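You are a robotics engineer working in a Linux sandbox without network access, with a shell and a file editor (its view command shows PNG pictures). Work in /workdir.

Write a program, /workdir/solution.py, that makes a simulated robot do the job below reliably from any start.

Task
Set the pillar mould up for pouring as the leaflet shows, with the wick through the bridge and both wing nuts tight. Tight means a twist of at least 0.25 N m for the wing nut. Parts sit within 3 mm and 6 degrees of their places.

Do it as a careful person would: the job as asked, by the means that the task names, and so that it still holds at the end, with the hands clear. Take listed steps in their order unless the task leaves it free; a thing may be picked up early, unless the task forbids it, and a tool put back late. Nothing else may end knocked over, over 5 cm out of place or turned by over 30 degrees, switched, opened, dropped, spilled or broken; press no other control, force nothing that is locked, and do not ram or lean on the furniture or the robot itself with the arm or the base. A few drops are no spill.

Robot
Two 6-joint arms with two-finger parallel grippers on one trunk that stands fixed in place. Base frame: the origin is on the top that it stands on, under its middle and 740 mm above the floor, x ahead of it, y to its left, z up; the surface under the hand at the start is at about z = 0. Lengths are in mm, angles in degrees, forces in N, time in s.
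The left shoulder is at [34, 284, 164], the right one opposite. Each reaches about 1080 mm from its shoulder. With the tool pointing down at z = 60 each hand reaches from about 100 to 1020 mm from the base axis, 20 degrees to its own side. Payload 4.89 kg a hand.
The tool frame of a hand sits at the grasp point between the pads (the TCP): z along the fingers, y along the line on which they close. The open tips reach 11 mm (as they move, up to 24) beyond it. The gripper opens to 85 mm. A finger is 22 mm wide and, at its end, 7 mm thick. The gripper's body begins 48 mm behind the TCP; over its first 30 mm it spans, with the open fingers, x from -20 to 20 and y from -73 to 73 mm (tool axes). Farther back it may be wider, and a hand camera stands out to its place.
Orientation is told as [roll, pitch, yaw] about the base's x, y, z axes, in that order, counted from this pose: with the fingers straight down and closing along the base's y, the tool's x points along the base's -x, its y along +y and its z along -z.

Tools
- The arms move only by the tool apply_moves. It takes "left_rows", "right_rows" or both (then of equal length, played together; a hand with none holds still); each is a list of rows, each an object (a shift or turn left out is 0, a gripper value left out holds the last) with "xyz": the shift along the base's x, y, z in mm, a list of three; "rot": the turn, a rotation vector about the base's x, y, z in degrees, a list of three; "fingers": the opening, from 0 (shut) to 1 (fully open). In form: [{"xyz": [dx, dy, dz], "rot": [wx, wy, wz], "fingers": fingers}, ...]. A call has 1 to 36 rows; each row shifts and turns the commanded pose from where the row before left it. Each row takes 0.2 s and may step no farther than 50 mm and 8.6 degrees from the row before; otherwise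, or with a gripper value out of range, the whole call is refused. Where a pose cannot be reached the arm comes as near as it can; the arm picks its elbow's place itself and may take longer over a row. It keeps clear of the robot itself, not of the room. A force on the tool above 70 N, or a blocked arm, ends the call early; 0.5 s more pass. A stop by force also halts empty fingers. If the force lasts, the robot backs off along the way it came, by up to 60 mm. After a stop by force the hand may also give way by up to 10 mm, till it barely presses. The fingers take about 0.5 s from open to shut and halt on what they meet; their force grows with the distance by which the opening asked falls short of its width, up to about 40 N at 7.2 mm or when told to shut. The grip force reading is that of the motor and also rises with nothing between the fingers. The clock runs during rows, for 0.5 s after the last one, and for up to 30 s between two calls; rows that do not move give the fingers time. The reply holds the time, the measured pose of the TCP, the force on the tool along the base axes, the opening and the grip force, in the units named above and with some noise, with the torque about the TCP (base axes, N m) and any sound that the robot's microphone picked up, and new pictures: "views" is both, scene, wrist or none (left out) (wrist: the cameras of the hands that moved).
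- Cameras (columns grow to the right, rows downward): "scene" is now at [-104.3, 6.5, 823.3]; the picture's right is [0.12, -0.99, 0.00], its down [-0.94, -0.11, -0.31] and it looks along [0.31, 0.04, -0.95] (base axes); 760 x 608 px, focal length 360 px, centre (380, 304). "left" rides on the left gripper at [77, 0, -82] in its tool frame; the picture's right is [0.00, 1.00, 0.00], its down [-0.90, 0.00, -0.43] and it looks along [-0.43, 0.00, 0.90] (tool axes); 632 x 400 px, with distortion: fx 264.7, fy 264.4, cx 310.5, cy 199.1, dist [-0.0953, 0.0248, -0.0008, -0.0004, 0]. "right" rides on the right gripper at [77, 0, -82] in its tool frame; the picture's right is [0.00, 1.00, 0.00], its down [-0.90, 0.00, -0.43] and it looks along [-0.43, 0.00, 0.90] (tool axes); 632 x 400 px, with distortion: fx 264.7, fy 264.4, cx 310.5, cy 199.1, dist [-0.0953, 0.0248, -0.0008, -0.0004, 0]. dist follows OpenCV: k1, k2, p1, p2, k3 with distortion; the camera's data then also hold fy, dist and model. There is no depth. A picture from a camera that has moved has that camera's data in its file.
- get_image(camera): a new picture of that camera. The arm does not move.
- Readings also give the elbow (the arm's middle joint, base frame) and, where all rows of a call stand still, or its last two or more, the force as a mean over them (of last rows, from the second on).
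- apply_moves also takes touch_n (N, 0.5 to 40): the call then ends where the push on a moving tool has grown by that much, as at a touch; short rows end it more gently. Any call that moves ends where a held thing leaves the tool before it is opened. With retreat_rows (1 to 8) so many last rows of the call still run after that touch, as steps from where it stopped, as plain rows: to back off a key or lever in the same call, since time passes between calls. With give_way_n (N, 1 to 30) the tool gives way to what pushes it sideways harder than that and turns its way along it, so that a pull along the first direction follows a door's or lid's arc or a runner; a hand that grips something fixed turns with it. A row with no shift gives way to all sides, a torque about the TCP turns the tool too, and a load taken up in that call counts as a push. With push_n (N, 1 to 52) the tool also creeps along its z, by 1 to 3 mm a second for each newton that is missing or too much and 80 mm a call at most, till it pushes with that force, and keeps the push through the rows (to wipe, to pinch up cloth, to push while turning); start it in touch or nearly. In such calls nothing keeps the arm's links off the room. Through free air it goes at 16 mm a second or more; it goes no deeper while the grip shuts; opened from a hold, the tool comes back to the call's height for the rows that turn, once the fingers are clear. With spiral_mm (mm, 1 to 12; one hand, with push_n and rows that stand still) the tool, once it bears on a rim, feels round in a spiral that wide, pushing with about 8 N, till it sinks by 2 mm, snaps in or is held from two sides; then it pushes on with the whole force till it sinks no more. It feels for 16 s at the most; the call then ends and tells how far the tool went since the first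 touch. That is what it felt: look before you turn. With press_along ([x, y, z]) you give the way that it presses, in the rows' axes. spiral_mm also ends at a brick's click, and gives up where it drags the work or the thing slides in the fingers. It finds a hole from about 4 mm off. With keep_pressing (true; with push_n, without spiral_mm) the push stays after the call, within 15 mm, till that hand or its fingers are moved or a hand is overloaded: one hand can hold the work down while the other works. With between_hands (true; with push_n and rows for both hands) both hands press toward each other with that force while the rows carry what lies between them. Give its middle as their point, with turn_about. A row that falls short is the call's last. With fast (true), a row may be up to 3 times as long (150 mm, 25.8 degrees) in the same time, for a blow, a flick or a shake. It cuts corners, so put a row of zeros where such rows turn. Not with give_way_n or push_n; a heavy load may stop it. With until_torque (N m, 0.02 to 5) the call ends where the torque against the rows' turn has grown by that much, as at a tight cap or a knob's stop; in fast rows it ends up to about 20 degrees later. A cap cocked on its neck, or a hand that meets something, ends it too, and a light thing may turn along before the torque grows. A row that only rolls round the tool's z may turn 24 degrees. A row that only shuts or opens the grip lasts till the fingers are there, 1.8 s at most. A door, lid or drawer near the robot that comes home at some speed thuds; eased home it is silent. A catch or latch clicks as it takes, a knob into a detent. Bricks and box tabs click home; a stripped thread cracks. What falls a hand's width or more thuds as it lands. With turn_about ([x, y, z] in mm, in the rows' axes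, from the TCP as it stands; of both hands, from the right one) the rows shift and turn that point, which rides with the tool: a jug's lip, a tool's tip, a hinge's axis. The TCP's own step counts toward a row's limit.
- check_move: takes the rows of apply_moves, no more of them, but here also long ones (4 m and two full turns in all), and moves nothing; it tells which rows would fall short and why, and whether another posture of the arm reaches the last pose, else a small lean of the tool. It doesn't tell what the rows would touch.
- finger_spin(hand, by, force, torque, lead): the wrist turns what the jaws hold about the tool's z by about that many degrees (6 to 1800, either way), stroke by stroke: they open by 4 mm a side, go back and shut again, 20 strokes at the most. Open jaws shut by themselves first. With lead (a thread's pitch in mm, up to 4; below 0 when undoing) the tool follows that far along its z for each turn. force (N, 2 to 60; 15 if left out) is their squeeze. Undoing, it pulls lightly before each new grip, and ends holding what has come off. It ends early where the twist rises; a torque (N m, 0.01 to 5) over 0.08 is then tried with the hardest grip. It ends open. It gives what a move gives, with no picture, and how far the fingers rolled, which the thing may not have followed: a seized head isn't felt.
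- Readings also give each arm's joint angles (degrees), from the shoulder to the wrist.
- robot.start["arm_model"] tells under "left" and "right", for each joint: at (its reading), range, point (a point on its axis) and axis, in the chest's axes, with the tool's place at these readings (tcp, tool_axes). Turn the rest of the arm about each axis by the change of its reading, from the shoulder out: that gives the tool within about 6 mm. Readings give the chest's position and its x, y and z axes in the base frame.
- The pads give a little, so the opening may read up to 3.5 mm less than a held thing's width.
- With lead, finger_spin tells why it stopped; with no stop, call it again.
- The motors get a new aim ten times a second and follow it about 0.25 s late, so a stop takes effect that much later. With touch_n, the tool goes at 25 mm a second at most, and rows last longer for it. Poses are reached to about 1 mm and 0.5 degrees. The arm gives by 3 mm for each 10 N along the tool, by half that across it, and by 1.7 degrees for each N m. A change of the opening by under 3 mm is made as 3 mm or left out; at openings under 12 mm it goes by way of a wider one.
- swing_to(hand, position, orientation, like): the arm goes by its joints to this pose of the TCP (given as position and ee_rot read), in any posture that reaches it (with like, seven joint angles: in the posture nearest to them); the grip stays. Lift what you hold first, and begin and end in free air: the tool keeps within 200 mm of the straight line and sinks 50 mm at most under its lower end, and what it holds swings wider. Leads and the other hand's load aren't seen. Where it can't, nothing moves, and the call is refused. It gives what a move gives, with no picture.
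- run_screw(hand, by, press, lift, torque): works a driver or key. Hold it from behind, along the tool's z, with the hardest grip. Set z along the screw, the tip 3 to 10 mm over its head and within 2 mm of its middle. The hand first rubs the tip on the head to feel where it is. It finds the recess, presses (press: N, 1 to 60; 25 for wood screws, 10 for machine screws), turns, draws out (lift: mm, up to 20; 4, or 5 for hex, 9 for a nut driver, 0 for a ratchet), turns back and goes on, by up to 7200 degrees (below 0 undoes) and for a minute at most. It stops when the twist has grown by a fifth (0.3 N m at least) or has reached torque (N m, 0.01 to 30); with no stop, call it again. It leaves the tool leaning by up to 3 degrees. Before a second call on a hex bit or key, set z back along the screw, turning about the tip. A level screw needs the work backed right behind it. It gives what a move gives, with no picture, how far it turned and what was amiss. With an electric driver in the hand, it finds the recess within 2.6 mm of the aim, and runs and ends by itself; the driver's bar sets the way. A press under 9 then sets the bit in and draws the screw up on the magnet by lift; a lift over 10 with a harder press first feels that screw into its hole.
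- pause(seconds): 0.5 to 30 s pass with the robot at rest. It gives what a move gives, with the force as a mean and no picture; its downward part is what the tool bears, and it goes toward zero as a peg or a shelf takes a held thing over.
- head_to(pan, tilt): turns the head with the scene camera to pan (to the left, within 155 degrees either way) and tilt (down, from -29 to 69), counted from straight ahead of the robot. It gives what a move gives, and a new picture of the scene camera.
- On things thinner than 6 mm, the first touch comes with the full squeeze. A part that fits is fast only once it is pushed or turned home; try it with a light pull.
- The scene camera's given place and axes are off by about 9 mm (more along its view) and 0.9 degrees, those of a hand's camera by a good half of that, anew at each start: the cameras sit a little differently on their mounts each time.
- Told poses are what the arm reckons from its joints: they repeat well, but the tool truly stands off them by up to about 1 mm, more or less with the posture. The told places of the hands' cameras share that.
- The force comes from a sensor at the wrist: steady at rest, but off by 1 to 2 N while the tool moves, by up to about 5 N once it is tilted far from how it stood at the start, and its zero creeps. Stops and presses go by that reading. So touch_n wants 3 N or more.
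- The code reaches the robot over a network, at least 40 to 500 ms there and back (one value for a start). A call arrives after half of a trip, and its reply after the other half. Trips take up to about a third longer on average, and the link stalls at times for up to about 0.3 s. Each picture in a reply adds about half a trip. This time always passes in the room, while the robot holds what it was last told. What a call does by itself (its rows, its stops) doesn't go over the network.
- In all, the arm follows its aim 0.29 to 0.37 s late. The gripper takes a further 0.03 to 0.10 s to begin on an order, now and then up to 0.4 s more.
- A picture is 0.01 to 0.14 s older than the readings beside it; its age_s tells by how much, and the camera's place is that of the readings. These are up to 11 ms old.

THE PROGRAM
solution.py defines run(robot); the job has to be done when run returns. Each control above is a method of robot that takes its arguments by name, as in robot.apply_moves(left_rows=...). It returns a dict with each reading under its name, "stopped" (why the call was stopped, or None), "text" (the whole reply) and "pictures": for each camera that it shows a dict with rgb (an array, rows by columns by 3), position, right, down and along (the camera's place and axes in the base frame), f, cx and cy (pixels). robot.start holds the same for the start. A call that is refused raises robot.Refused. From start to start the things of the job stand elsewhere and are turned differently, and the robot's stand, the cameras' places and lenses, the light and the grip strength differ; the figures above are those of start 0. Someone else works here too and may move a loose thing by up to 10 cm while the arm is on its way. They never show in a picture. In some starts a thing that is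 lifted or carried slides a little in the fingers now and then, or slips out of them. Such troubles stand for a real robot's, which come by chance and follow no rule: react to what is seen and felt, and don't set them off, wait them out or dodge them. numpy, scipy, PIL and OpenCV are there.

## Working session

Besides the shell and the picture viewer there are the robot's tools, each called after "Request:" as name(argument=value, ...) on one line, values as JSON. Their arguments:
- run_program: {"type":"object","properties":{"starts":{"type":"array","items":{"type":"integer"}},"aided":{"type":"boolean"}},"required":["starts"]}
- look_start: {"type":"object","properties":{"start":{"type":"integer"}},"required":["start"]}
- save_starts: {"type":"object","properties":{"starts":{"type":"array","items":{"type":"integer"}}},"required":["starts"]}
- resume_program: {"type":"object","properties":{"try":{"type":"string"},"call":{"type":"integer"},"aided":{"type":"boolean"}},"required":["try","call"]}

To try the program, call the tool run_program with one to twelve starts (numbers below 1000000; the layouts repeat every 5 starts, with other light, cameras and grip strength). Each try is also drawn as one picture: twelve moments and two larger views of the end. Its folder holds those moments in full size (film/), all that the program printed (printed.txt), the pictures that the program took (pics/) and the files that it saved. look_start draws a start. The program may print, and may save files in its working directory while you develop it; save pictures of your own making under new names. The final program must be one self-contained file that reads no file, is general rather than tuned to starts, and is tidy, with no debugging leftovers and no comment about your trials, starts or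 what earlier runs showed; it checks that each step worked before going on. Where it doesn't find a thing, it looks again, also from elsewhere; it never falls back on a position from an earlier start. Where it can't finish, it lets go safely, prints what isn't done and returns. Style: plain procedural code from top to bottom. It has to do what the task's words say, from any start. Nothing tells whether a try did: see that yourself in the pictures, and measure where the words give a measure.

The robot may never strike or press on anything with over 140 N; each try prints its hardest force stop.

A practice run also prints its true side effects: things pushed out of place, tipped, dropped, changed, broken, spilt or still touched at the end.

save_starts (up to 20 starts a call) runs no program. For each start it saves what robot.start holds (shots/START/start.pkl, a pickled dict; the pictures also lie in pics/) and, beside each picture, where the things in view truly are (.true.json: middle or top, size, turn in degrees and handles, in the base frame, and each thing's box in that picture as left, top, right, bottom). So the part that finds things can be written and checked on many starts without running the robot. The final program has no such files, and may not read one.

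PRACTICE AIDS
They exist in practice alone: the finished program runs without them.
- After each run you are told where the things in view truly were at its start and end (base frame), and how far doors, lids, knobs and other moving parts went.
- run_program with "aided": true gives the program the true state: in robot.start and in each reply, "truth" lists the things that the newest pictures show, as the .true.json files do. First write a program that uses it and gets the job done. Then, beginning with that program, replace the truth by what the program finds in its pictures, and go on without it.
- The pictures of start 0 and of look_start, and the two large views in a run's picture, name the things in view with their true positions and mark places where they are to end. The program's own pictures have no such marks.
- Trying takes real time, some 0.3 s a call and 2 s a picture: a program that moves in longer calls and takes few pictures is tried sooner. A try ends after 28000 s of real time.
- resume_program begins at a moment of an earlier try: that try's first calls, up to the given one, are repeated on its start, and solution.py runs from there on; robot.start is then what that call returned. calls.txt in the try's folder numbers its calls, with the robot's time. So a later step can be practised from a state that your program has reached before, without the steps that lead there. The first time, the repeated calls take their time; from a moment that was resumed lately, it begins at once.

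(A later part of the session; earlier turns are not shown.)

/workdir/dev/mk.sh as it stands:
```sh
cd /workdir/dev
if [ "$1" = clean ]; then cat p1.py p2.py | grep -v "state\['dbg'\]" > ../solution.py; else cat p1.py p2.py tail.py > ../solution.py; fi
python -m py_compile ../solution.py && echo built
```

Request:
run_program(starts=[200,201,202,203,204,205,206,207,208,209])

```text
start 200: the program ran to its end; ended at 1090 s after 421 calls; force stops 0; side effects: none; picture: runs/054_start200/film.png
truly, at the start (base frame, mm): mould stand middle [188.0, 30.0, 71.0], turned -85.0 degrees; pink mould seal middle [113.0, 287.0, 23.0], turned -86.0 degrees; long wick middle [119.0, 203.0, 66.0], turned -86.0 degrees; mould shell middle [208.0, 300.0, 57.0], turned -86.0 degrees; mould shell middle [215.0, 212.0, 57.0], turned -86.0 degrees; orange clamp band middle [103.0, -167.0, 20.0], turned -83.0 degrees; blue pouring collar middle [113.0, -259.0, 23.0], turned -83.0 degrees; wing nut middle [32.0, -182.0, 22.0], turned -83.0 degrees; wing nut middle [41.0, -261.0, 22.0], turned -83.0 degrees; pillar mould leaflet middle [441.0, 61.0, 133.0], turned -101.0 degrees; shell board middle [168.0, 253.0, 7.0], turned -86.0 degrees; room door lever middle [563.0, 711.0, 281.0], turned to -0.0 degrees (shut 0.0, open 40.0)
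truly, at the end (base frame, mm): mould stand middle [188.0, 32.0, 71.0], turned -84.0 degrees; pink mould seal middle [188.0, 32.0, 24.0], turned 178.0 degrees; long wick middle [189.0, 32.0, 84.0], turned -119.0 degrees; mould shell middle [175.0, 30.0, 62.0], turned 96.0 degrees; mould shell middle [202.0, 33.0, 62.0], turned -83.0 degrees; orange clamp band middle [189.0, 32.0, 69.0], turned -76.0 degrees; blue pouring collar middle [188.0, 32.0, 110.0], turned -77.0 degrees; wick bridge middle [189.0, 32.0, 125.0], turned -84.0 degrees; wing nut middle [194.0, -24.0, 139.0], turned 12.0 degrees; wing nut middle [182.0, 87.0, 139.0], turned 27.0 degrees; pillar mould leaflet middle [443.0, 62.0, 133.0], turned -101.0 degrees; shell board middle [168.0, 253.0, 7.0], turned -86.0 degrees
truly, parts that move: room door lever turns from 0 (shut) to 40 (open) degrees: -0 at the start, -0 to -0 on the way, -0 at the end
nut: tightened to 0.69 N m
nut: tightened to 0.81 N m
The mould is set up and both wing nuts are tight.

start 201: the program ran to its end; ended at 996 s after 404 calls; force stops 0; side effects: none; picture: runs/054_start201/film.png
truly, at the start (base frame, mm): mould stand middle [201.0, 7.0, 71.0], turned -57.0 degrees; pink mould seal middle [175.0, 294.0, 23.0], turned -110.0 degrees; long wick middle [147.0, 215.0, 66.0], turned -110.0 degrees; mould shell middle [267.0, 267.0, 57.0], turned -110.0 degrees; mould shell middle [237.0, 184.0, 57.0], turned -110.0 degrees; orange clamp band middle [105.0, -184.0, 20.0], turned -84.0 degrees; blue pouring collar middle [115.0, -276.0, 23.0], turned -84.0 degrees; wick bridge middle [195.0, -221.0, 24.0], turned -84.0 degrees; wing nut middle [34.0, -198.0, 22.0], turned -84.0 degrees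; pillar mould leaflet middle [483.0, 58.0, 133.0], turned -88.0 degrees
truly, at the end (base frame, mm): mould stand middle [201.0, 7.0, 71.0], turned -57.0 degrees; pink mould seal middle [201.0, 8.0, 24.0], turned -119.0 degrees; long wick middle [200.0, 8.0, 84.0], turned -119.0 degrees; mould shell middle [189.0, 0.0, 62.0], turned 123.0 degrees; mould shell middle [212.0, 15.0, 62.0], turned -57.0 degrees; orange clamp band middle [200.0, 8.0, 69.0], turned -21.0 degrees; blue pouring collar middle [200.0, 8.0, 110.0], turned -21.0 degrees; wick bridge middle [201.0, 8.0, 125.0], turned -57.0 degrees; wing nut middle [231.0, -40.0, 139.0], turned 27.0 degrees; wing nut middle [170.0, 54.0, 139.0], turned 25.0 degrees; pillar mould leaflet middle [483.0, 58.0, 133.0], turned -88.0 degrees; shell board middle [211.0, 241.0, 7.0], turned -110.0 degrees
nut: tightened to 0.64 N m
nut: tightened to 0.73 N m
The mould is set up and both wing nuts are tight.

start 202: the program ran to its end; ended at 1117 s after 442 calls; force stops 0; side effects: none; picture: runs/054_start202/film.png
truly, at the start (base frame, mm): mould stand middle [148.0, 25.0, 71.0], turned -90.0 degrees; pink mould seal middle [89.0, 267.0, 23.0], turned -81.0 degrees; long wick middle [102.0, 184.0, 66.0], turned -81.0 degrees; mould shell middle [183.0, 287.0, 57.0], turned -81.0 degrees; mould shell middle [196.0, 200.0, 57.0], turned -81.0 degrees; orange clamp band middle [99.0, -139.0, 20.0], turned -87.0 degrees; blue pouring collar middle [104.0, -231.0, 23.0], turned -87.0 degrees; wick bridge middle [188.0, -180.0, 24.0], turned -87.0 degrees; wing nut middle [28.0, -149.0, 22.0], turned -87.0 degrees; wing nut middle [32.0, -229.0, 22.0], turned -87.0 degrees; pillar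 mould leaflet middle [482.0, -74.0, 133.0], turned -82.0 degrees; room door lever middle [563.0, 711.0, 281.0], turned to -0.0 degrees (shut 0.0, open 40.0)
truly, at the end (base frame, mm): mould stand middle [147.0, 27.0, 71.0], turned -90.0 degrees; pink mould seal middle [147.0, 27.0, 24.0], turned -92.0 degrees; long wick middle [147.0, 27.0, 84.0], turned -120.0 degrees; mould shell middle [133.0, 27.0, 62.0], turned 89.0 degrees; mould shell middle [161.0, 27.0, 62.0], turned -89.0 degrees; orange clamp band middle [147.0, 27.0, 69.0], turned -116.0 degrees; blue pouring collar middle [147.0, 26.0, 110.0], turned -87.0 degrees; wick bridge middle [147.0, 26.0, 125.0], turned -90.0 degrees; wing nut middle [148.0, -29.0, 139.0], turned -151.0 degrees; wing nut middle [147.0, 83.0, 139.0], turned 26.0 degrees; pillar mould leaflet middle [482.0, -74.0, 133.0], turned -82.0 degrees; shell board middle [146.0, 237.0, 7.0], turned -81.0 degrees
truly, parts that move: room door lever turns from 0 (shut) to 40 (open) degrees: -0 at the start, -0 to -0 on the way, -0 at the end
nut: the arm was stopped on its way: stopped in row 29 (left hand): the held thing left the tool; the commanded pose is now the measured one
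nut: tightened to 0.63 N m
nut: tightened to 0.71 N m
The mould is set up and both wing nuts are tight.

start 203: the program ran to its end; ended at 1067 s after 419 calls; force stops 0; side effects: none; picture: runs/054_start203/film.png
truly, at the start (base frame, mm): mould stand middle [152.0, 19.0, 71.0], turned -88.0 degrees; pink mould seal middle [162.0, 298.0, 23.0], turned -100.0 degrees; long wick middle [147.0, 216.0, 66.0], turned -100.0 degrees; mould shell middle [258.0, 287.0, 57.0], turned -100.0 degrees; mould shell middle [242.0, 200.0, 57.0], turned -100.0 degrees; orange clamp band middle [169.0, -139.0, 20.0], turned -100.0 degrees; blue pouring collar middle [154.0, -230.0, 23.0], turned -100.0 degrees; wick bridge middle [246.0, -199.0, 24.0], turned -100.0 degrees; wing nut middle [97.0, -133.0, 22.0], turned -100.0 degrees; wing nut middle [84.0, -212.0, 22.0], turned -100.0 degrees; pillar mould leaflet middle [476.0, 30.0, 133.0], turned -101.0 degrees
truly, at the end (base frame, mm): mould stand middle [151.0, 20.0, 71.0], turned -89.0 degrees; pink mould seal middle [151.0, 20.0, 24.0], turned 173.0 degrees; long wick middle [152.0, 21.0, 84.0], turned -142.0 degrees; mould shell middle [138.0, 20.0, 62.0], turned 91.0 degrees; mould shell middle [165.0, 21.0, 62.0], turned -89.0 degrees; orange clamp band middle [152.0, 20.0, 69.0], turned -67.0 degrees; blue pouring collar middle [152.0, 21.0, 110.0], turned -128.0 degrees; wick bridge middle [152.0, 20.0, 125.0], turned -89.0 degrees; wing nut middle [153.0, -36.0, 139.0], turned 26.0 degrees; wing nut middle [150.0, 76.0, 139.0], turned 26.0 degrees; pillar mould leaflet middle [476.0, 30.0, 133.0], turned -101.0 degrees; shell board middle [207.0, 252.0, 7.0], turned -100.0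 degrees
nut: tightened to 0.68 N m
nut: tightened to 0.73 N m
The mould is set up and both wing nuts are tight.

start 204: the program ran to its end; ended at 1222 s after 424 calls; force stops 0; side effects: none; picture: runs/054_start204/film.png
truly, at the start (base frame, mm): mould stand middle [143.0, 19.0, 71.0], turned -90.0 degrees; pink mould seal middle [151.0, 292.0, 23.0], turned -103.0 degrees; long wick middle [132.0, 210.0, 66.0], turned -103.0 degrees; mould shell middle [246.0, 277.0, 57.0], turned -103.0 degrees; mould shell middle [226.0, 191.0, 57.0], turned -103.0 degrees; orange clamp band middle [91.0, -157.0, 20.0], turned -74.0 degrees; blue pouring collar middle [116.0, -246.0, 23.0], turned -74.0 degrees; wick bridge middle [186.0, -178.0, 24.0], turned -74.0 degrees; wing nut middle [23.0, -183.0, 22.0], turned -74.0 degrees; pillar mould leaflet middle [462.0, 125.0, 133.0], turned -81.0 degrees
truly, at the end (base frame, mm): mould stand middle [143.0, 19.0, 71.0], turned -90.0 degrees; pink mould seal middle [143.0, 19.0, 24.0], turned -49.0 degrees; long wick middle [143.0, 19.0, 84.0], turned -145.0 degrees; mould shell middle [129.0, 19.0, 62.0], turned 90.0 degrees; mould shell middle [157.0, 19.0, 62.0], turned -91.0 degrees; orange clamp band middle [143.0, 19.0, 69.0], turned -44.0 degrees; blue pouring collar middle [143.0, 19.0, 110.0], turned -44.0 degrees; wick bridge middle [143.0, 19.0, 125.0], turned -90.0 degrees; wing nut middle [143.0, -37.0, 139.0], turned 29.0 degrees; wing nut middle [143.0, 75.0, 139.0], turned 24.0 degrees; pillar mould leaflet middle [462.0, 125.0, 133.0], turned -81.0 degrees; shell board middle [193.0, 244.0, 7.0], turned -103.0 degrees
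seal: it is not where it was seen
nut: tightened to 0.66 N m
nut: tightened to 0.67 N m
The mould is set up and both wing nuts are tight.

start 205: the program ran to its end; ended at 1084 s after 427 calls; force stops 0; side effects: none; picture: runs/054_start205/film.png
truly, at the start (base frame, mm): mould stand middle [188.0, 30.0, 71.0], turned -85.0 degrees; long wick middle [119.0, 203.0, 66.0], turned -86.0 degrees; mould shell middle [208.0, 300.0, 57.0], turned -86.0 degrees; mould shell middle [215.0, 212.0, 57.0], turned -86.0 degrees; orange clamp band middle [103.0, -167.0, 20.0], turned -83.0 degrees; blue pouring collar middle [113.0, -259.0, 23.0], turned -83.0 degrees; wick bridge middle [193.0, -203.0, 24.0], turned -83.0 degrees; wing nut middle [32.0, -182.0, 22.0], turned -83.0 degrees; pillar mould leaflet middle [441.0, 61.0, 133.0], turned -101.0 degrees; shell board middle [168.0, 253.0, 7.0], turned -86.0 degrees
truly, at the end (base frame, mm): mould stand middle [186.0, 30.0, 71.0], turned -85.0 degrees; pink mould seal middle [186.0, 30.0, 24.0], turned 178.0 degrees; long wick middle [186.0, 30.0, 84.0], turned -120.0 degrees; mould shell middle [173.0, 29.0, 62.0], turned 96.0 degrees; mould shell middle [200.0, 31.0, 62.0], turned -84.0 degrees; orange clamp band middle [186.0, 30.0, 69.0], turned -46.0 degrees; blue pouring collar middle [186.0, 30.0, 110.0], turned -78.0 degrees; wick bridge middle [186.0, 29.0, 125.0], turned -85.0 degrees; wing nut middle [191.0, -26.0, 139.0], turned 28.0 degrees; wing nut middle [181.0, 86.0, 139.0], turned 31.0 degrees; pillar mould leaflet middle [441.0, 62.0, 133.0], turned -101.0 degrees; shell board middle [168.0, 253.0, 7.0], turned -86.0 degrees
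nut: tightened to 0.64 N m
nut: the arm was stopped on its way: stopped in row 8 (left hand): the held thing left the tool; the commanded pose is now the measured one
nut: tightened to 0.64 N m
The mould is set up and both wing nuts are tight.

start 206: the program ran to its end; ended at 1165 s after 444 calls; force stops 0; side effects: none; picture: runs/054_start206/film.png
truly, at the start (base frame, mm): mould stand middle [201.0, 7.0, 71.0], turned -57.0 degrees; pink mould seal middle [175.0, 294.0, 23.0], turned -110.0 degrees; long wick middle [147.0, 215.0, 66.0], turned -110.0 degrees; mould shell middle [267.0, 267.0, 57.0], turned -110.0 degrees; mould shell middle [237.0, 184.0, 57.0], turned -110.0 degrees; orange clamp band middle [105.0, -184.0, 20.0], turned -84.0 degrees; wick bridge middle [195.0, -221.0, 24.0], turned -84.0 degrees; wing nut middle [34.0, -198.0, 22.0], turned -84.0 degrees; pillar mould leaflet middle [483.0, 58.0, 133.0], turned -88.0 degrees
truly, at the end (base frame, mm): mould stand middle [201.0, 7.0, 71.0], turned -57.0 degrees; pink mould seal middle [201.0, 7.0, 24.0], turned -117.0 degrees; long wick middle [201.0, 7.0, 84.0], turned -115.0 degrees; mould shell middle [190.0, 0.0, 62.0], turned 123.0 degrees; mould shell middle [213.0, 15.0, 62.0], turned -57.0 degrees; orange clamp band middle [201.0, 7.0, 69.0], turned -21.0 degrees; blue pouring collar middle [201.0, 7.0, 110.0], turned -50.0 degrees; wick bridge middle [201.0, 7.0, 125.0], turned -57.0 degrees; wing nut middle [231.0, -40.0, 139.0], turned 26.0 degrees; wing nut middle [170.0, 54.0, 139.0], turned 31.0 degrees; pillar mould leaflet middle [483.0, 58.0, 133.0], turned -88.0 degrees; shell board middle [211.0, 241.0, 7.0], turned -110.0 degrees
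shell: the arm was stopped on its way: stopped in row 8 (right hand): the held thing left the tool; the commanded pose is now the measured one
nut: tightened to 0.76 N m
nut: tightened to 0.64 N m
The mould is set up and both wing nuts are tight.

start 207: the program ran to its end; ended at 1164 s after 470 calls; force stops 0; side effects: none; picture: runs/054_start207/film.png
truly, at the start (base frame, mm): mould stand middle [148.0, 25.0, 71.0], turned -90.0 degrees; pink mould seal middle [89.0, 267.0, 23.0], turned -81.0 degrees; long wick middle [102.0, 184.0, 66.0], turned -81.0 degrees; mould shell middle [183.0, 287.0, 57.0], turned -81.0 degrees; mould shell middle [196.0, 200.0, 57.0], turned -81.0 degrees; orange clamp band middle [99.0, -139.0, 20.0], turned -87.0 degrees; blue pouring collar middle [104.0, -231.0, 23.0], turned -87.0 degrees; wick bridge middle [188.0, -180.0, 24.0], turned -87.0 degrees; wing nut middle [28.0, -149.0, 22.0], turned -87.0 degrees; wing nut middle [32.0, -229.0, 22.0], turned -87.0 degrees; pillar mould leaflet middle [482.0, -74.0, 133.0], turned -82.0 degrees; collar board middle [110.0, -184.0, 11.0], turned -87.0 degrees
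truly, at the end (base frame, mm): mould stand middle [147.0, 27.0, 71.0], turned -89.0 degrees; pink mould seal middle [148.0, 27.0, 24.0], turned -93.0 degrees; long wick middle [147.0, 27.0, 84.0], turned -121.0 degrees; mould shell middle [134.0, 26.0, 62.0], turned 91.0 degrees; mould shell middle [161.0, 27.0, 62.0], turned -89.0 degrees; orange clamp band middle [148.0, 27.0, 69.0], turned -133.0 degrees; blue pouring collar middle [148.0, 27.0, 110.0], turned -132.0 degrees; wick bridge middle [147.0, 26.0, 125.0], turned -90.0 degrees; wing nut middle [148.0, -29.0, 139.0], turned 27.0 degrees; wing nut middle [147.0, 83.0, 139.0], turned 31.0 degrees; pillar mould leaflet middle [482.0, -74.0, 133.0], turned -82.0 degrees; shell board middle [146.0, 237.0, 7.0], turned -81.0 degrees
shell: the arm was stopped on its way: stopped in row 3 (right hand): the held thing left the tool; the commanded pose is now the measured one
bridge: the arm was stopped on its way: stopped in row 3 (left hand): the held thing left the tool; the commanded pose is now the measured one
nut: tightened to 0.65 N m
nut: tightened to 0.64 N m
The mould is set up and both wing nuts are tight.

start 208: the program ran to its end; ended at 1849 s after 614 calls; force stops 0; side effects: none; picture: runs/054_start208/film.png
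truly, at the start (base frame, mm): mould stand middle [152.0, 19.0, 71.0], turned -88.0 degrees; pink mould seal middle [162.0, 298.0, 23.0], turned -100.0 degrees; long wick middle [147.0, 216.0, 66.0], turned -100.0 degrees; mould shell middle [258.0, 287.0, 57.0], turned -100.0 degrees; mould shell middle [242.0, 200.0, 57.0], turned -100.0 degrees; orange clamp band middle [169.0, -139.0, 20.0], turned -100.0 degrees; blue pouring collar middle [154.0, -230.0, 23.0], turned -100.0 degrees; wick bridge middle [246.0, -199.0, 24.0], turned -100.0 degrees; wing nut middle [97.0, -133.0, 22.0], turned -100.0 degrees; wing nut middle [84.0, -212.0, 22.0], turned -100.0 degrees; pillar mould leaflet middle [476.0, 30.0, 133.0], turned -101.0 degrees; collar board middle [170.0, -186.0, 11.0], turned -100.0 degrees
truly, at the end (base frame, mm): mould stand middle [152.0, 19.0, 71.0], turned -89.0 degrees; pink mould seal middle [151.0, 19.0, 24.0], turned -142.0 degrees; long wick middle [152.0, 19.0, 84.0], turned -142.0 degrees; mould shell middle [138.0, 20.0, 62.0], turned 87.0 degrees; mould shell middle [166.0, 19.0, 62.0], turned -92.0 degrees; orange clamp band middle [152.0, 19.0, 69.0], turned -68.0 degrees; blue pouring collar middle [152.0, 19.0, 110.0], turned -97.0 degrees; wick bridge middle [152.0, 19.0, 125.0], turned -89.0 degrees; wing nut middle [153.0, -37.0, 139.0], turned 25.0 degrees; wing nut middle [150.0, 75.0, 139.0], turned 32.0 degrees; pillar mould leaflet middle [476.0, 30.0, 133.0], turned -101.0 degrees; shell board middle [207.0, 253.0, 7.0], turned -101.0 degrees
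shell: the arm was stopped on its way: stopped in row 9 (right hand): the held thing left the tool; the commanded pose is now the measured one
shell: it cannot be taken as it lies, tilted by 91 degrees; setting it right
shell: the arm was stopped on its way: stopped in row 5 (right hand): the held thing left the tool; the commanded pose is now the measured one
shell: it cannot be taken as it lies, tilted by 90 degrees; setting it right
shell: the fingers met something on their way down
shell: it cannot be taken as it lies, tilted by 91 degrees; setting it right
shell: it is not where it was seen
shell: it cannot be taken as it lies, tilted by 90 degrees; setting it right
shell: the fingers met something on their way down
shell: it cannot be taken as it lies, tilted by 90 degrees; setting it right
shell: it cannot be taken as it lies, tilted by 90 degrees; setting it right
nut: tightened to 0.65 N m
nut: tightened to 0.64 N m
The mould is set up and both wing nuts are tight.

start 209: the program ran to its end; ended at 1411 s after 538 calls; force stops 0; side effects: none; picture: runs/054_start209/film.png
truly, at the start (base frame, mm): mould stand middle [143.0, 19.0, 71.0], turned -90.0 degrees; pink mould seal middle [151.0, 292.0, 23.0], turned -103.0 degrees; long wick middle [132.0, 210.0, 66.0], turned -103.0 degrees; mould shell middle [246.0, 277.0, 57.0], turned -103.0 degrees; mould shell middle [226.0, 191.0, 57.0], turned -103.0 degrees; orange clamp band middle [91.0, -157.0, 20.0], turned -74.0 degrees; blue pouring collar middle [116.0, -246.0, 23.0], turned -74.0 degrees; wick bridge middle [186.0, -178.0, 24.0], turned -74.0 degrees; wing nut middle [23.0, -183.0, 22.0], turned -74.0 degrees; pillar mould leaflet middle [462.0, 125.0, 133.0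], turned -81.0 degrees; room door lever middle [563.0, 711.0, 281.0], turned to -0.0 degrees (shut 0.0, open 40.0)
truly, at the end (base frame, mm): mould stand middle [143.0, 20.0, 71.0], turned -91.0 degrees; pink mould seal middle [143.0, 21.0, 24.0], turned 169.0 degrees; long wick middle [143.0, 20.0, 84.0], turned -146.0 degrees; mould shell middle [129.0, 21.0, 62.0], turned 90.0 degrees; mould shell middle [157.0, 21.0, 62.0], turned -91.0 degrees; orange clamp band middle [143.0, 21.0, 69.0], turned -45.0 degrees; blue pouring collar middle [143.0, 20.0, 110.0], turned -46.0 degrees; wick bridge middle [144.0, 20.0, 125.0], turned -91.0 degrees; wing nut middle [142.0, -36.0, 139.0], turned 56.0 degrees; wing nut middle [144.0, 76.0, 139.0], turned 29.0 degrees; pillar mould leaflet middle [462.0, 125.0, 133.0], turned -81.0 degrees; shell board middle [193.0, 244.0, 7.0], turned -103.0 degrees
truly, parts that move: room door lever turns from 0 (shut) to 40 (open) degrees: -0 at the start, -0 to -0 on the way, -0 at the end
shell: the arm was stopped on its way: stopped in row 36 (right hand): the held thing left the tool; the commanded pose is now the measured one
shell: it cannot be taken as it lies, tilted by 89 degrees; setting it right
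shell: it cannot be taken as it lies, tilted by 89 degrees; setting it right
shell: it cannot be taken as it lies, tilted by 89 degrees; setting it right
shell: it slipped out of the fingers
nut: tightened to 0.66 N m
nut: tightened to 0.67 N m
The mould is set up and both wing nuts are tight.
```

```bash
cd /workdir; cp dev/p1.py dev/p1_v9.py; cp dev/p2.py dev/p2_v9.py; cd runs; head -12 054_start200/log.txt | cut -c1-200; grep -vE "sink|come_down|roll|tighten|fit|LOOK|grip|WAY|HELD|PLAN" 054_start200/log.txt | cut -c1-160 | head -30; echo; sed -n '/===== shell/,/===== band/p' 053_start126/log.txt | grep -E "=====|HELD|fit (pick|seated)|PLAN|INJECT|sink|TROUBLE" | cut -c1-170 | tail -50; head -20 054_start200/calls.txt
```

```text
   get_ready 4 ok [468.2 276.7 325.7] yaw 0 F [ 0.7  0.  -0.4] Tz 0.01 w 85.1 
   get_ready 4 ok [ 509.4 -184.9  341.5] yaw -0 F [-0.5  0.4 -0.2] Tz 0.00 w 85.1 
LOOK 000_stand_look_from t 18.7 [230.3   0.5 290.6] yaw 0 w 85.1
LOOK 001_stand_calibrate t 21.6 [206.9  27.3 199.5] yaw -0 w 85.1
LOOK 002_stand_calibrate t 24.4 [207.   67.8 190.3] yaw 50 w 85.1
LOOK 003_stand_calibrate t 27.4 [196.9 -42.  199. ] yaw 0 w 85.1
LOOK 004_stand_calibrate t 30.0 [217.3 -22.6 240.4] yaw -45 w 85.1
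LOOK 005_stand_calibrate t 32.7 [186.6  19.1 190.4] yaw -90 w 85.1
   fit calibrate stand q 0.92 [189.2  29.3   0. ] moved [-1.1  2.3  0. ] [ 0.   0.  -0.5] 
   fit calibrate stand q 0.83 [188.9  29.3   0. ] moved [-0.  -0.3  0. ] [ 0.   0.  -0.1] 
LOOK 006_stand_look_from t 53.8 [230.   -0.3 290.3] yaw -0 w 85.1
LOOK 007_stand_calibrate t 56.5 [202.4  31.4 199.4] yaw 0 w 85.1
   get_ready 4 ok [468.2 276.7 325.7] yaw 0 F [ 0.7  0.  -0.4] Tz 0.01 w 85.1 
   get_ready 4 ok [ 509.4 -184.9  341.5] yaw -0 F [-0.5  0.4 -0.2] Tz 0.00 w 85.1 
===== seal
   bring 55 ok [189.2  30.8 143.9] yaw 54 F [ 0.   0.6 -0.2] Tz -0.01 w 40.9 
===== wick
   bring 23 ok [188.9  30.7 159.9] yaw 53 F [-0.3  0.6  0.2] Tz -0.01 w 2.6 
===== shell
   bring 17 ok [234.1  35.3 156.7] yaw 96 F [ 0.3  0.7 -0.7] Tz -0.01 w 5.9 
===== shell
   bring 51 ok [142.   25.5 156.8] yaw -84 F [ 0.4  0.6 -0.6] Tz -0.01 w 5.6 
===== band
   bring 26 ok [188.4  31.4 180.4] yaw -85 F [-0.4  0.5  0.5] Tz 0.00 w 58.1 
===== collar
   bring 33 ok [188.7  28.9 179.3] yaw -85 F [-0.3  0.4 -0.3] Tz -0.03 w 58.1 
===== bridge
   bring 26 ok [189.   29.6 185.8] yaw -85 F [ 0.   0.7 -0.2] Tz -0.03 w 18.2 
===== nut
   bring 49 ok [194.1 -25.8 185. ] yaw 63 F [ 0.   0.6 -0.1] Tz -0.02 w 15.8 
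===== nut
   bring 76 ok [182.2  84.  185.7] yaw 63 F [-0.4  0.7 -0.8] Tz -0.02 w 15.5 
TROUBLE ( The mould is set up and both wing nuts are tight.

===== shell
   PLAN shell yaw 71 lean [0. 0. 0.] gap 42
   sink 11 ok [244.  181.3 116.3] yaw 70 F [ 0.1 -0.4  0.3] Tz 0.01 w 24.1 
   fit pick shell q 0.76 [223.3 189.3  12. ] moved [-0.1  0.6  0. ] [-0.  0. -3.] err [-0.   0.2  0. ] yaw -1 tilt 1
INJECT shell row 8 24 foot [234.  156.2  28.1]
TROUBLE ( shell: dropped on purpose
   PLAN shell yaw 103 lean [0. 0. 0.] gap 55
   sink 11 ok [256.7 161.5 116.6] yaw 104 F [-0.5  0.4  0.5] Tz 0.01 w 23.5 
   fit pick shell q 0.61 [233.7 156.5  12. ] moved [-0.4  0.5 -0. ] [-0.  -0.  -1.9] err [ 0.  -0.5 -0. ] yaw -1 tilt 1
   HELD shell [   0.7   22.3 -103.3] [-0.  -0.1 -0. ] true [   0.4   21.9 -103.8] yaw -91 tilt 1
   HELD shell [   0.4   22.2 -103.5] [-0.  -0.1 -0. ] true [   0.6   21.8 -103.3] yaw -90 tilt 0
   sink 12 ok [222.4  19.9 133.6] yaw 125 F [-0.4  0.1 -0.5] Tz 0.02 w 6.1 
   sink 16 stopped in row 15 (right hand): the force on the tool changed by as mu [219.9  18.5 121.2] yaw 124 F [-0.6  0.4  0.9] Tz 0.02 w 6.1 
   fit seated shell q 0.88 [201.3   5.7  16.6] moved [-0.  -0.4 -0.4] [0.  0.  1.6] err [-0.4 -0.7 -0.4] yaw 0 tilt 0
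===== shell
   PLAN shell yaw 68 lean [0. 0. 0.] gap 123
   sink 12 ok [274.5 263.5 116. ] yaw 70 F [-0.4  0.   0.4] Tz 0.01 w 24.1 
   fit pick shell q 0.60 [253.3 271.6  12. ] moved [-0.8  0.4 -0. ] [ 0.  0. -0.] err [-0.8 -0.9 -0. ] yaw -0 tilt 0
INJECT shell row 17 46 foot [136.4 154.9  28.1]
TROUBLE ( shell: dropped on purpose
TROUBLE ( shell: it lies tilted by 89 degrees; setting it right
   sink 23 ok [121.4  80.2  44.7] yaw -79 F [-0.9  0.   1.1] Tz 0.01 w 0.0 
TROUBLE ( shell: it lies tilted by 89 degrees; setting it right
   sink 13 stopped in row 12 (right hand): the force on the tool changed by as mu [113.7  88.6  29.6] yaw -146 F [-0.5 -0.4  1.4] Tz 0.01 w 73.9 
   sink 34 stopped in row 19 (right hand): the force on the tool changed by as mu [ 78.4 123.8  35.5] yaw -57 F [-0.6 -0.1  1.1] Tz -0.01 w 54.8 
TROUBLE ( shell: it lies tilted by 91 degrees; setting it right
   sink 13 ok [ 78.3 118.5  23.7] yaw 123 F [-0.8  0.4  1. ] Tz -0.07 w 74.5 
   sink 34 stopped in row 22 (right hand): the force on the tool changed by as mu [ 44.4 148.5  47. ] yaw 153 F [ 2.4 -0.9  0.8] Tz 0.15 w 54.5 
   PLAN shell yaw 71 lean [0. 0. 0.] gap 47
   sink 13 ok [ 61.6 139.3 103.4] yaw 61 F [ 0.  -0.6  1. ] Tz 0.00 w 24.1 
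   fit pick shell q 0.38 [ 42.1 150.3   0. ] moved [-0.5  0.7  0. ] [ 0.   0.  -0.6] err [-0.1 -0.6  0. ] yaw -8 tilt 0
   HELD shell [  -0.7   22.4 -103.7] [ 0.2  0.4 -0. ] true [  -1.7   22.6 -103.4] yaw -82 tilt 0
   HELD shell [  -0.7   22.3 -103.4] [ 0.2  0.4 -0. ] true [  -1.1   23.3 -103.1] yaw -82 tilt 0
   sink 12 ok [179.9  -8.  133.8] yaw -56 F [-0.4 -0.8 -0.1] Tz 0.01 w 5.5 
   sink 17 stopped in row 15 (right hand): the force on the tool changed by as mu [183.2  -5.1 122.2] yaw -56 F [-0.6 -1.2  1. ] Tz 0.00 w 6.1 
   fit seated shell q 0.67 [201.4   6.3  16.6] moved [-0.5  0.4 -0.4] [ 0.  0. -0.] err [ 0.1 -0.7 -0.4] yaw -8 tilt 0
===== band
1 2.4 s apply_moves
2 3.8 s apply_moves
3 6.1 s apply_moves
4 7.5 s apply_moves
5 13.7 s apply_moves
6 15.9 s apply_moves
7 18.7 s apply_moves
8 19.8 s check_move
9 21.6 s apply_moves
10 21.8 s check_move
11 24.4 s apply_moves
12 24.7 s check_move
13 27.4 s apply_moves
14 27.6 s check_move
15 30.0 s apply_moves
16 30.3 s check_move
17 32.7 s apply_moves
18 35.2 s apply_moves
19 43.2 s apply_moves
20 44.6 s apply_moves
```

View /workdir/runs/054_start200/film.png

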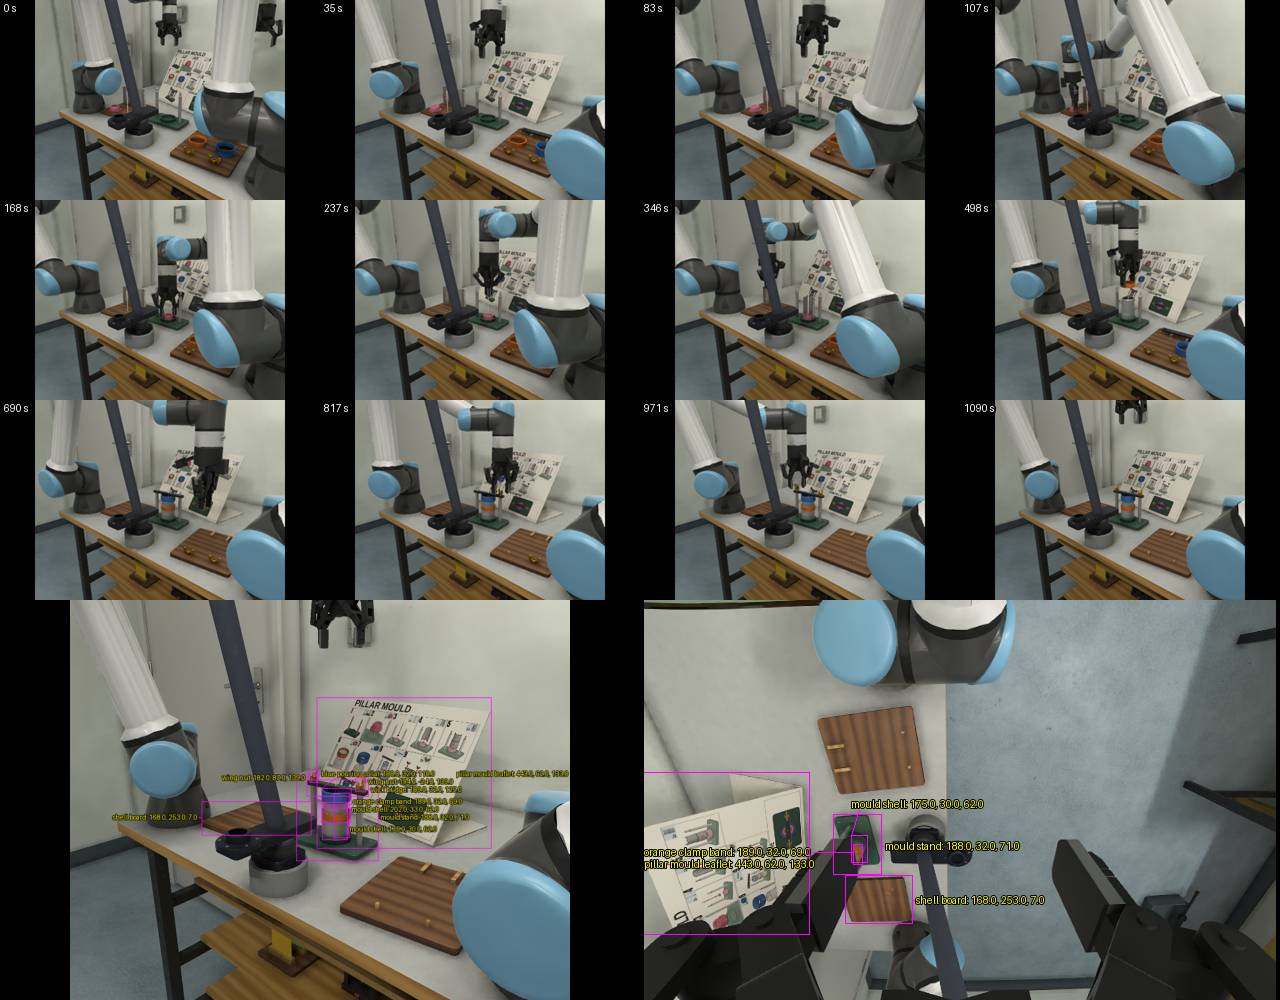

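```bash
cd /workdir; sh dev/mk.sh clean; grep -cE "pickle|open\(|_log|truth|dbg" solution.py; wc -l solution.py
```

```text
built
0
1450 solution.py
```

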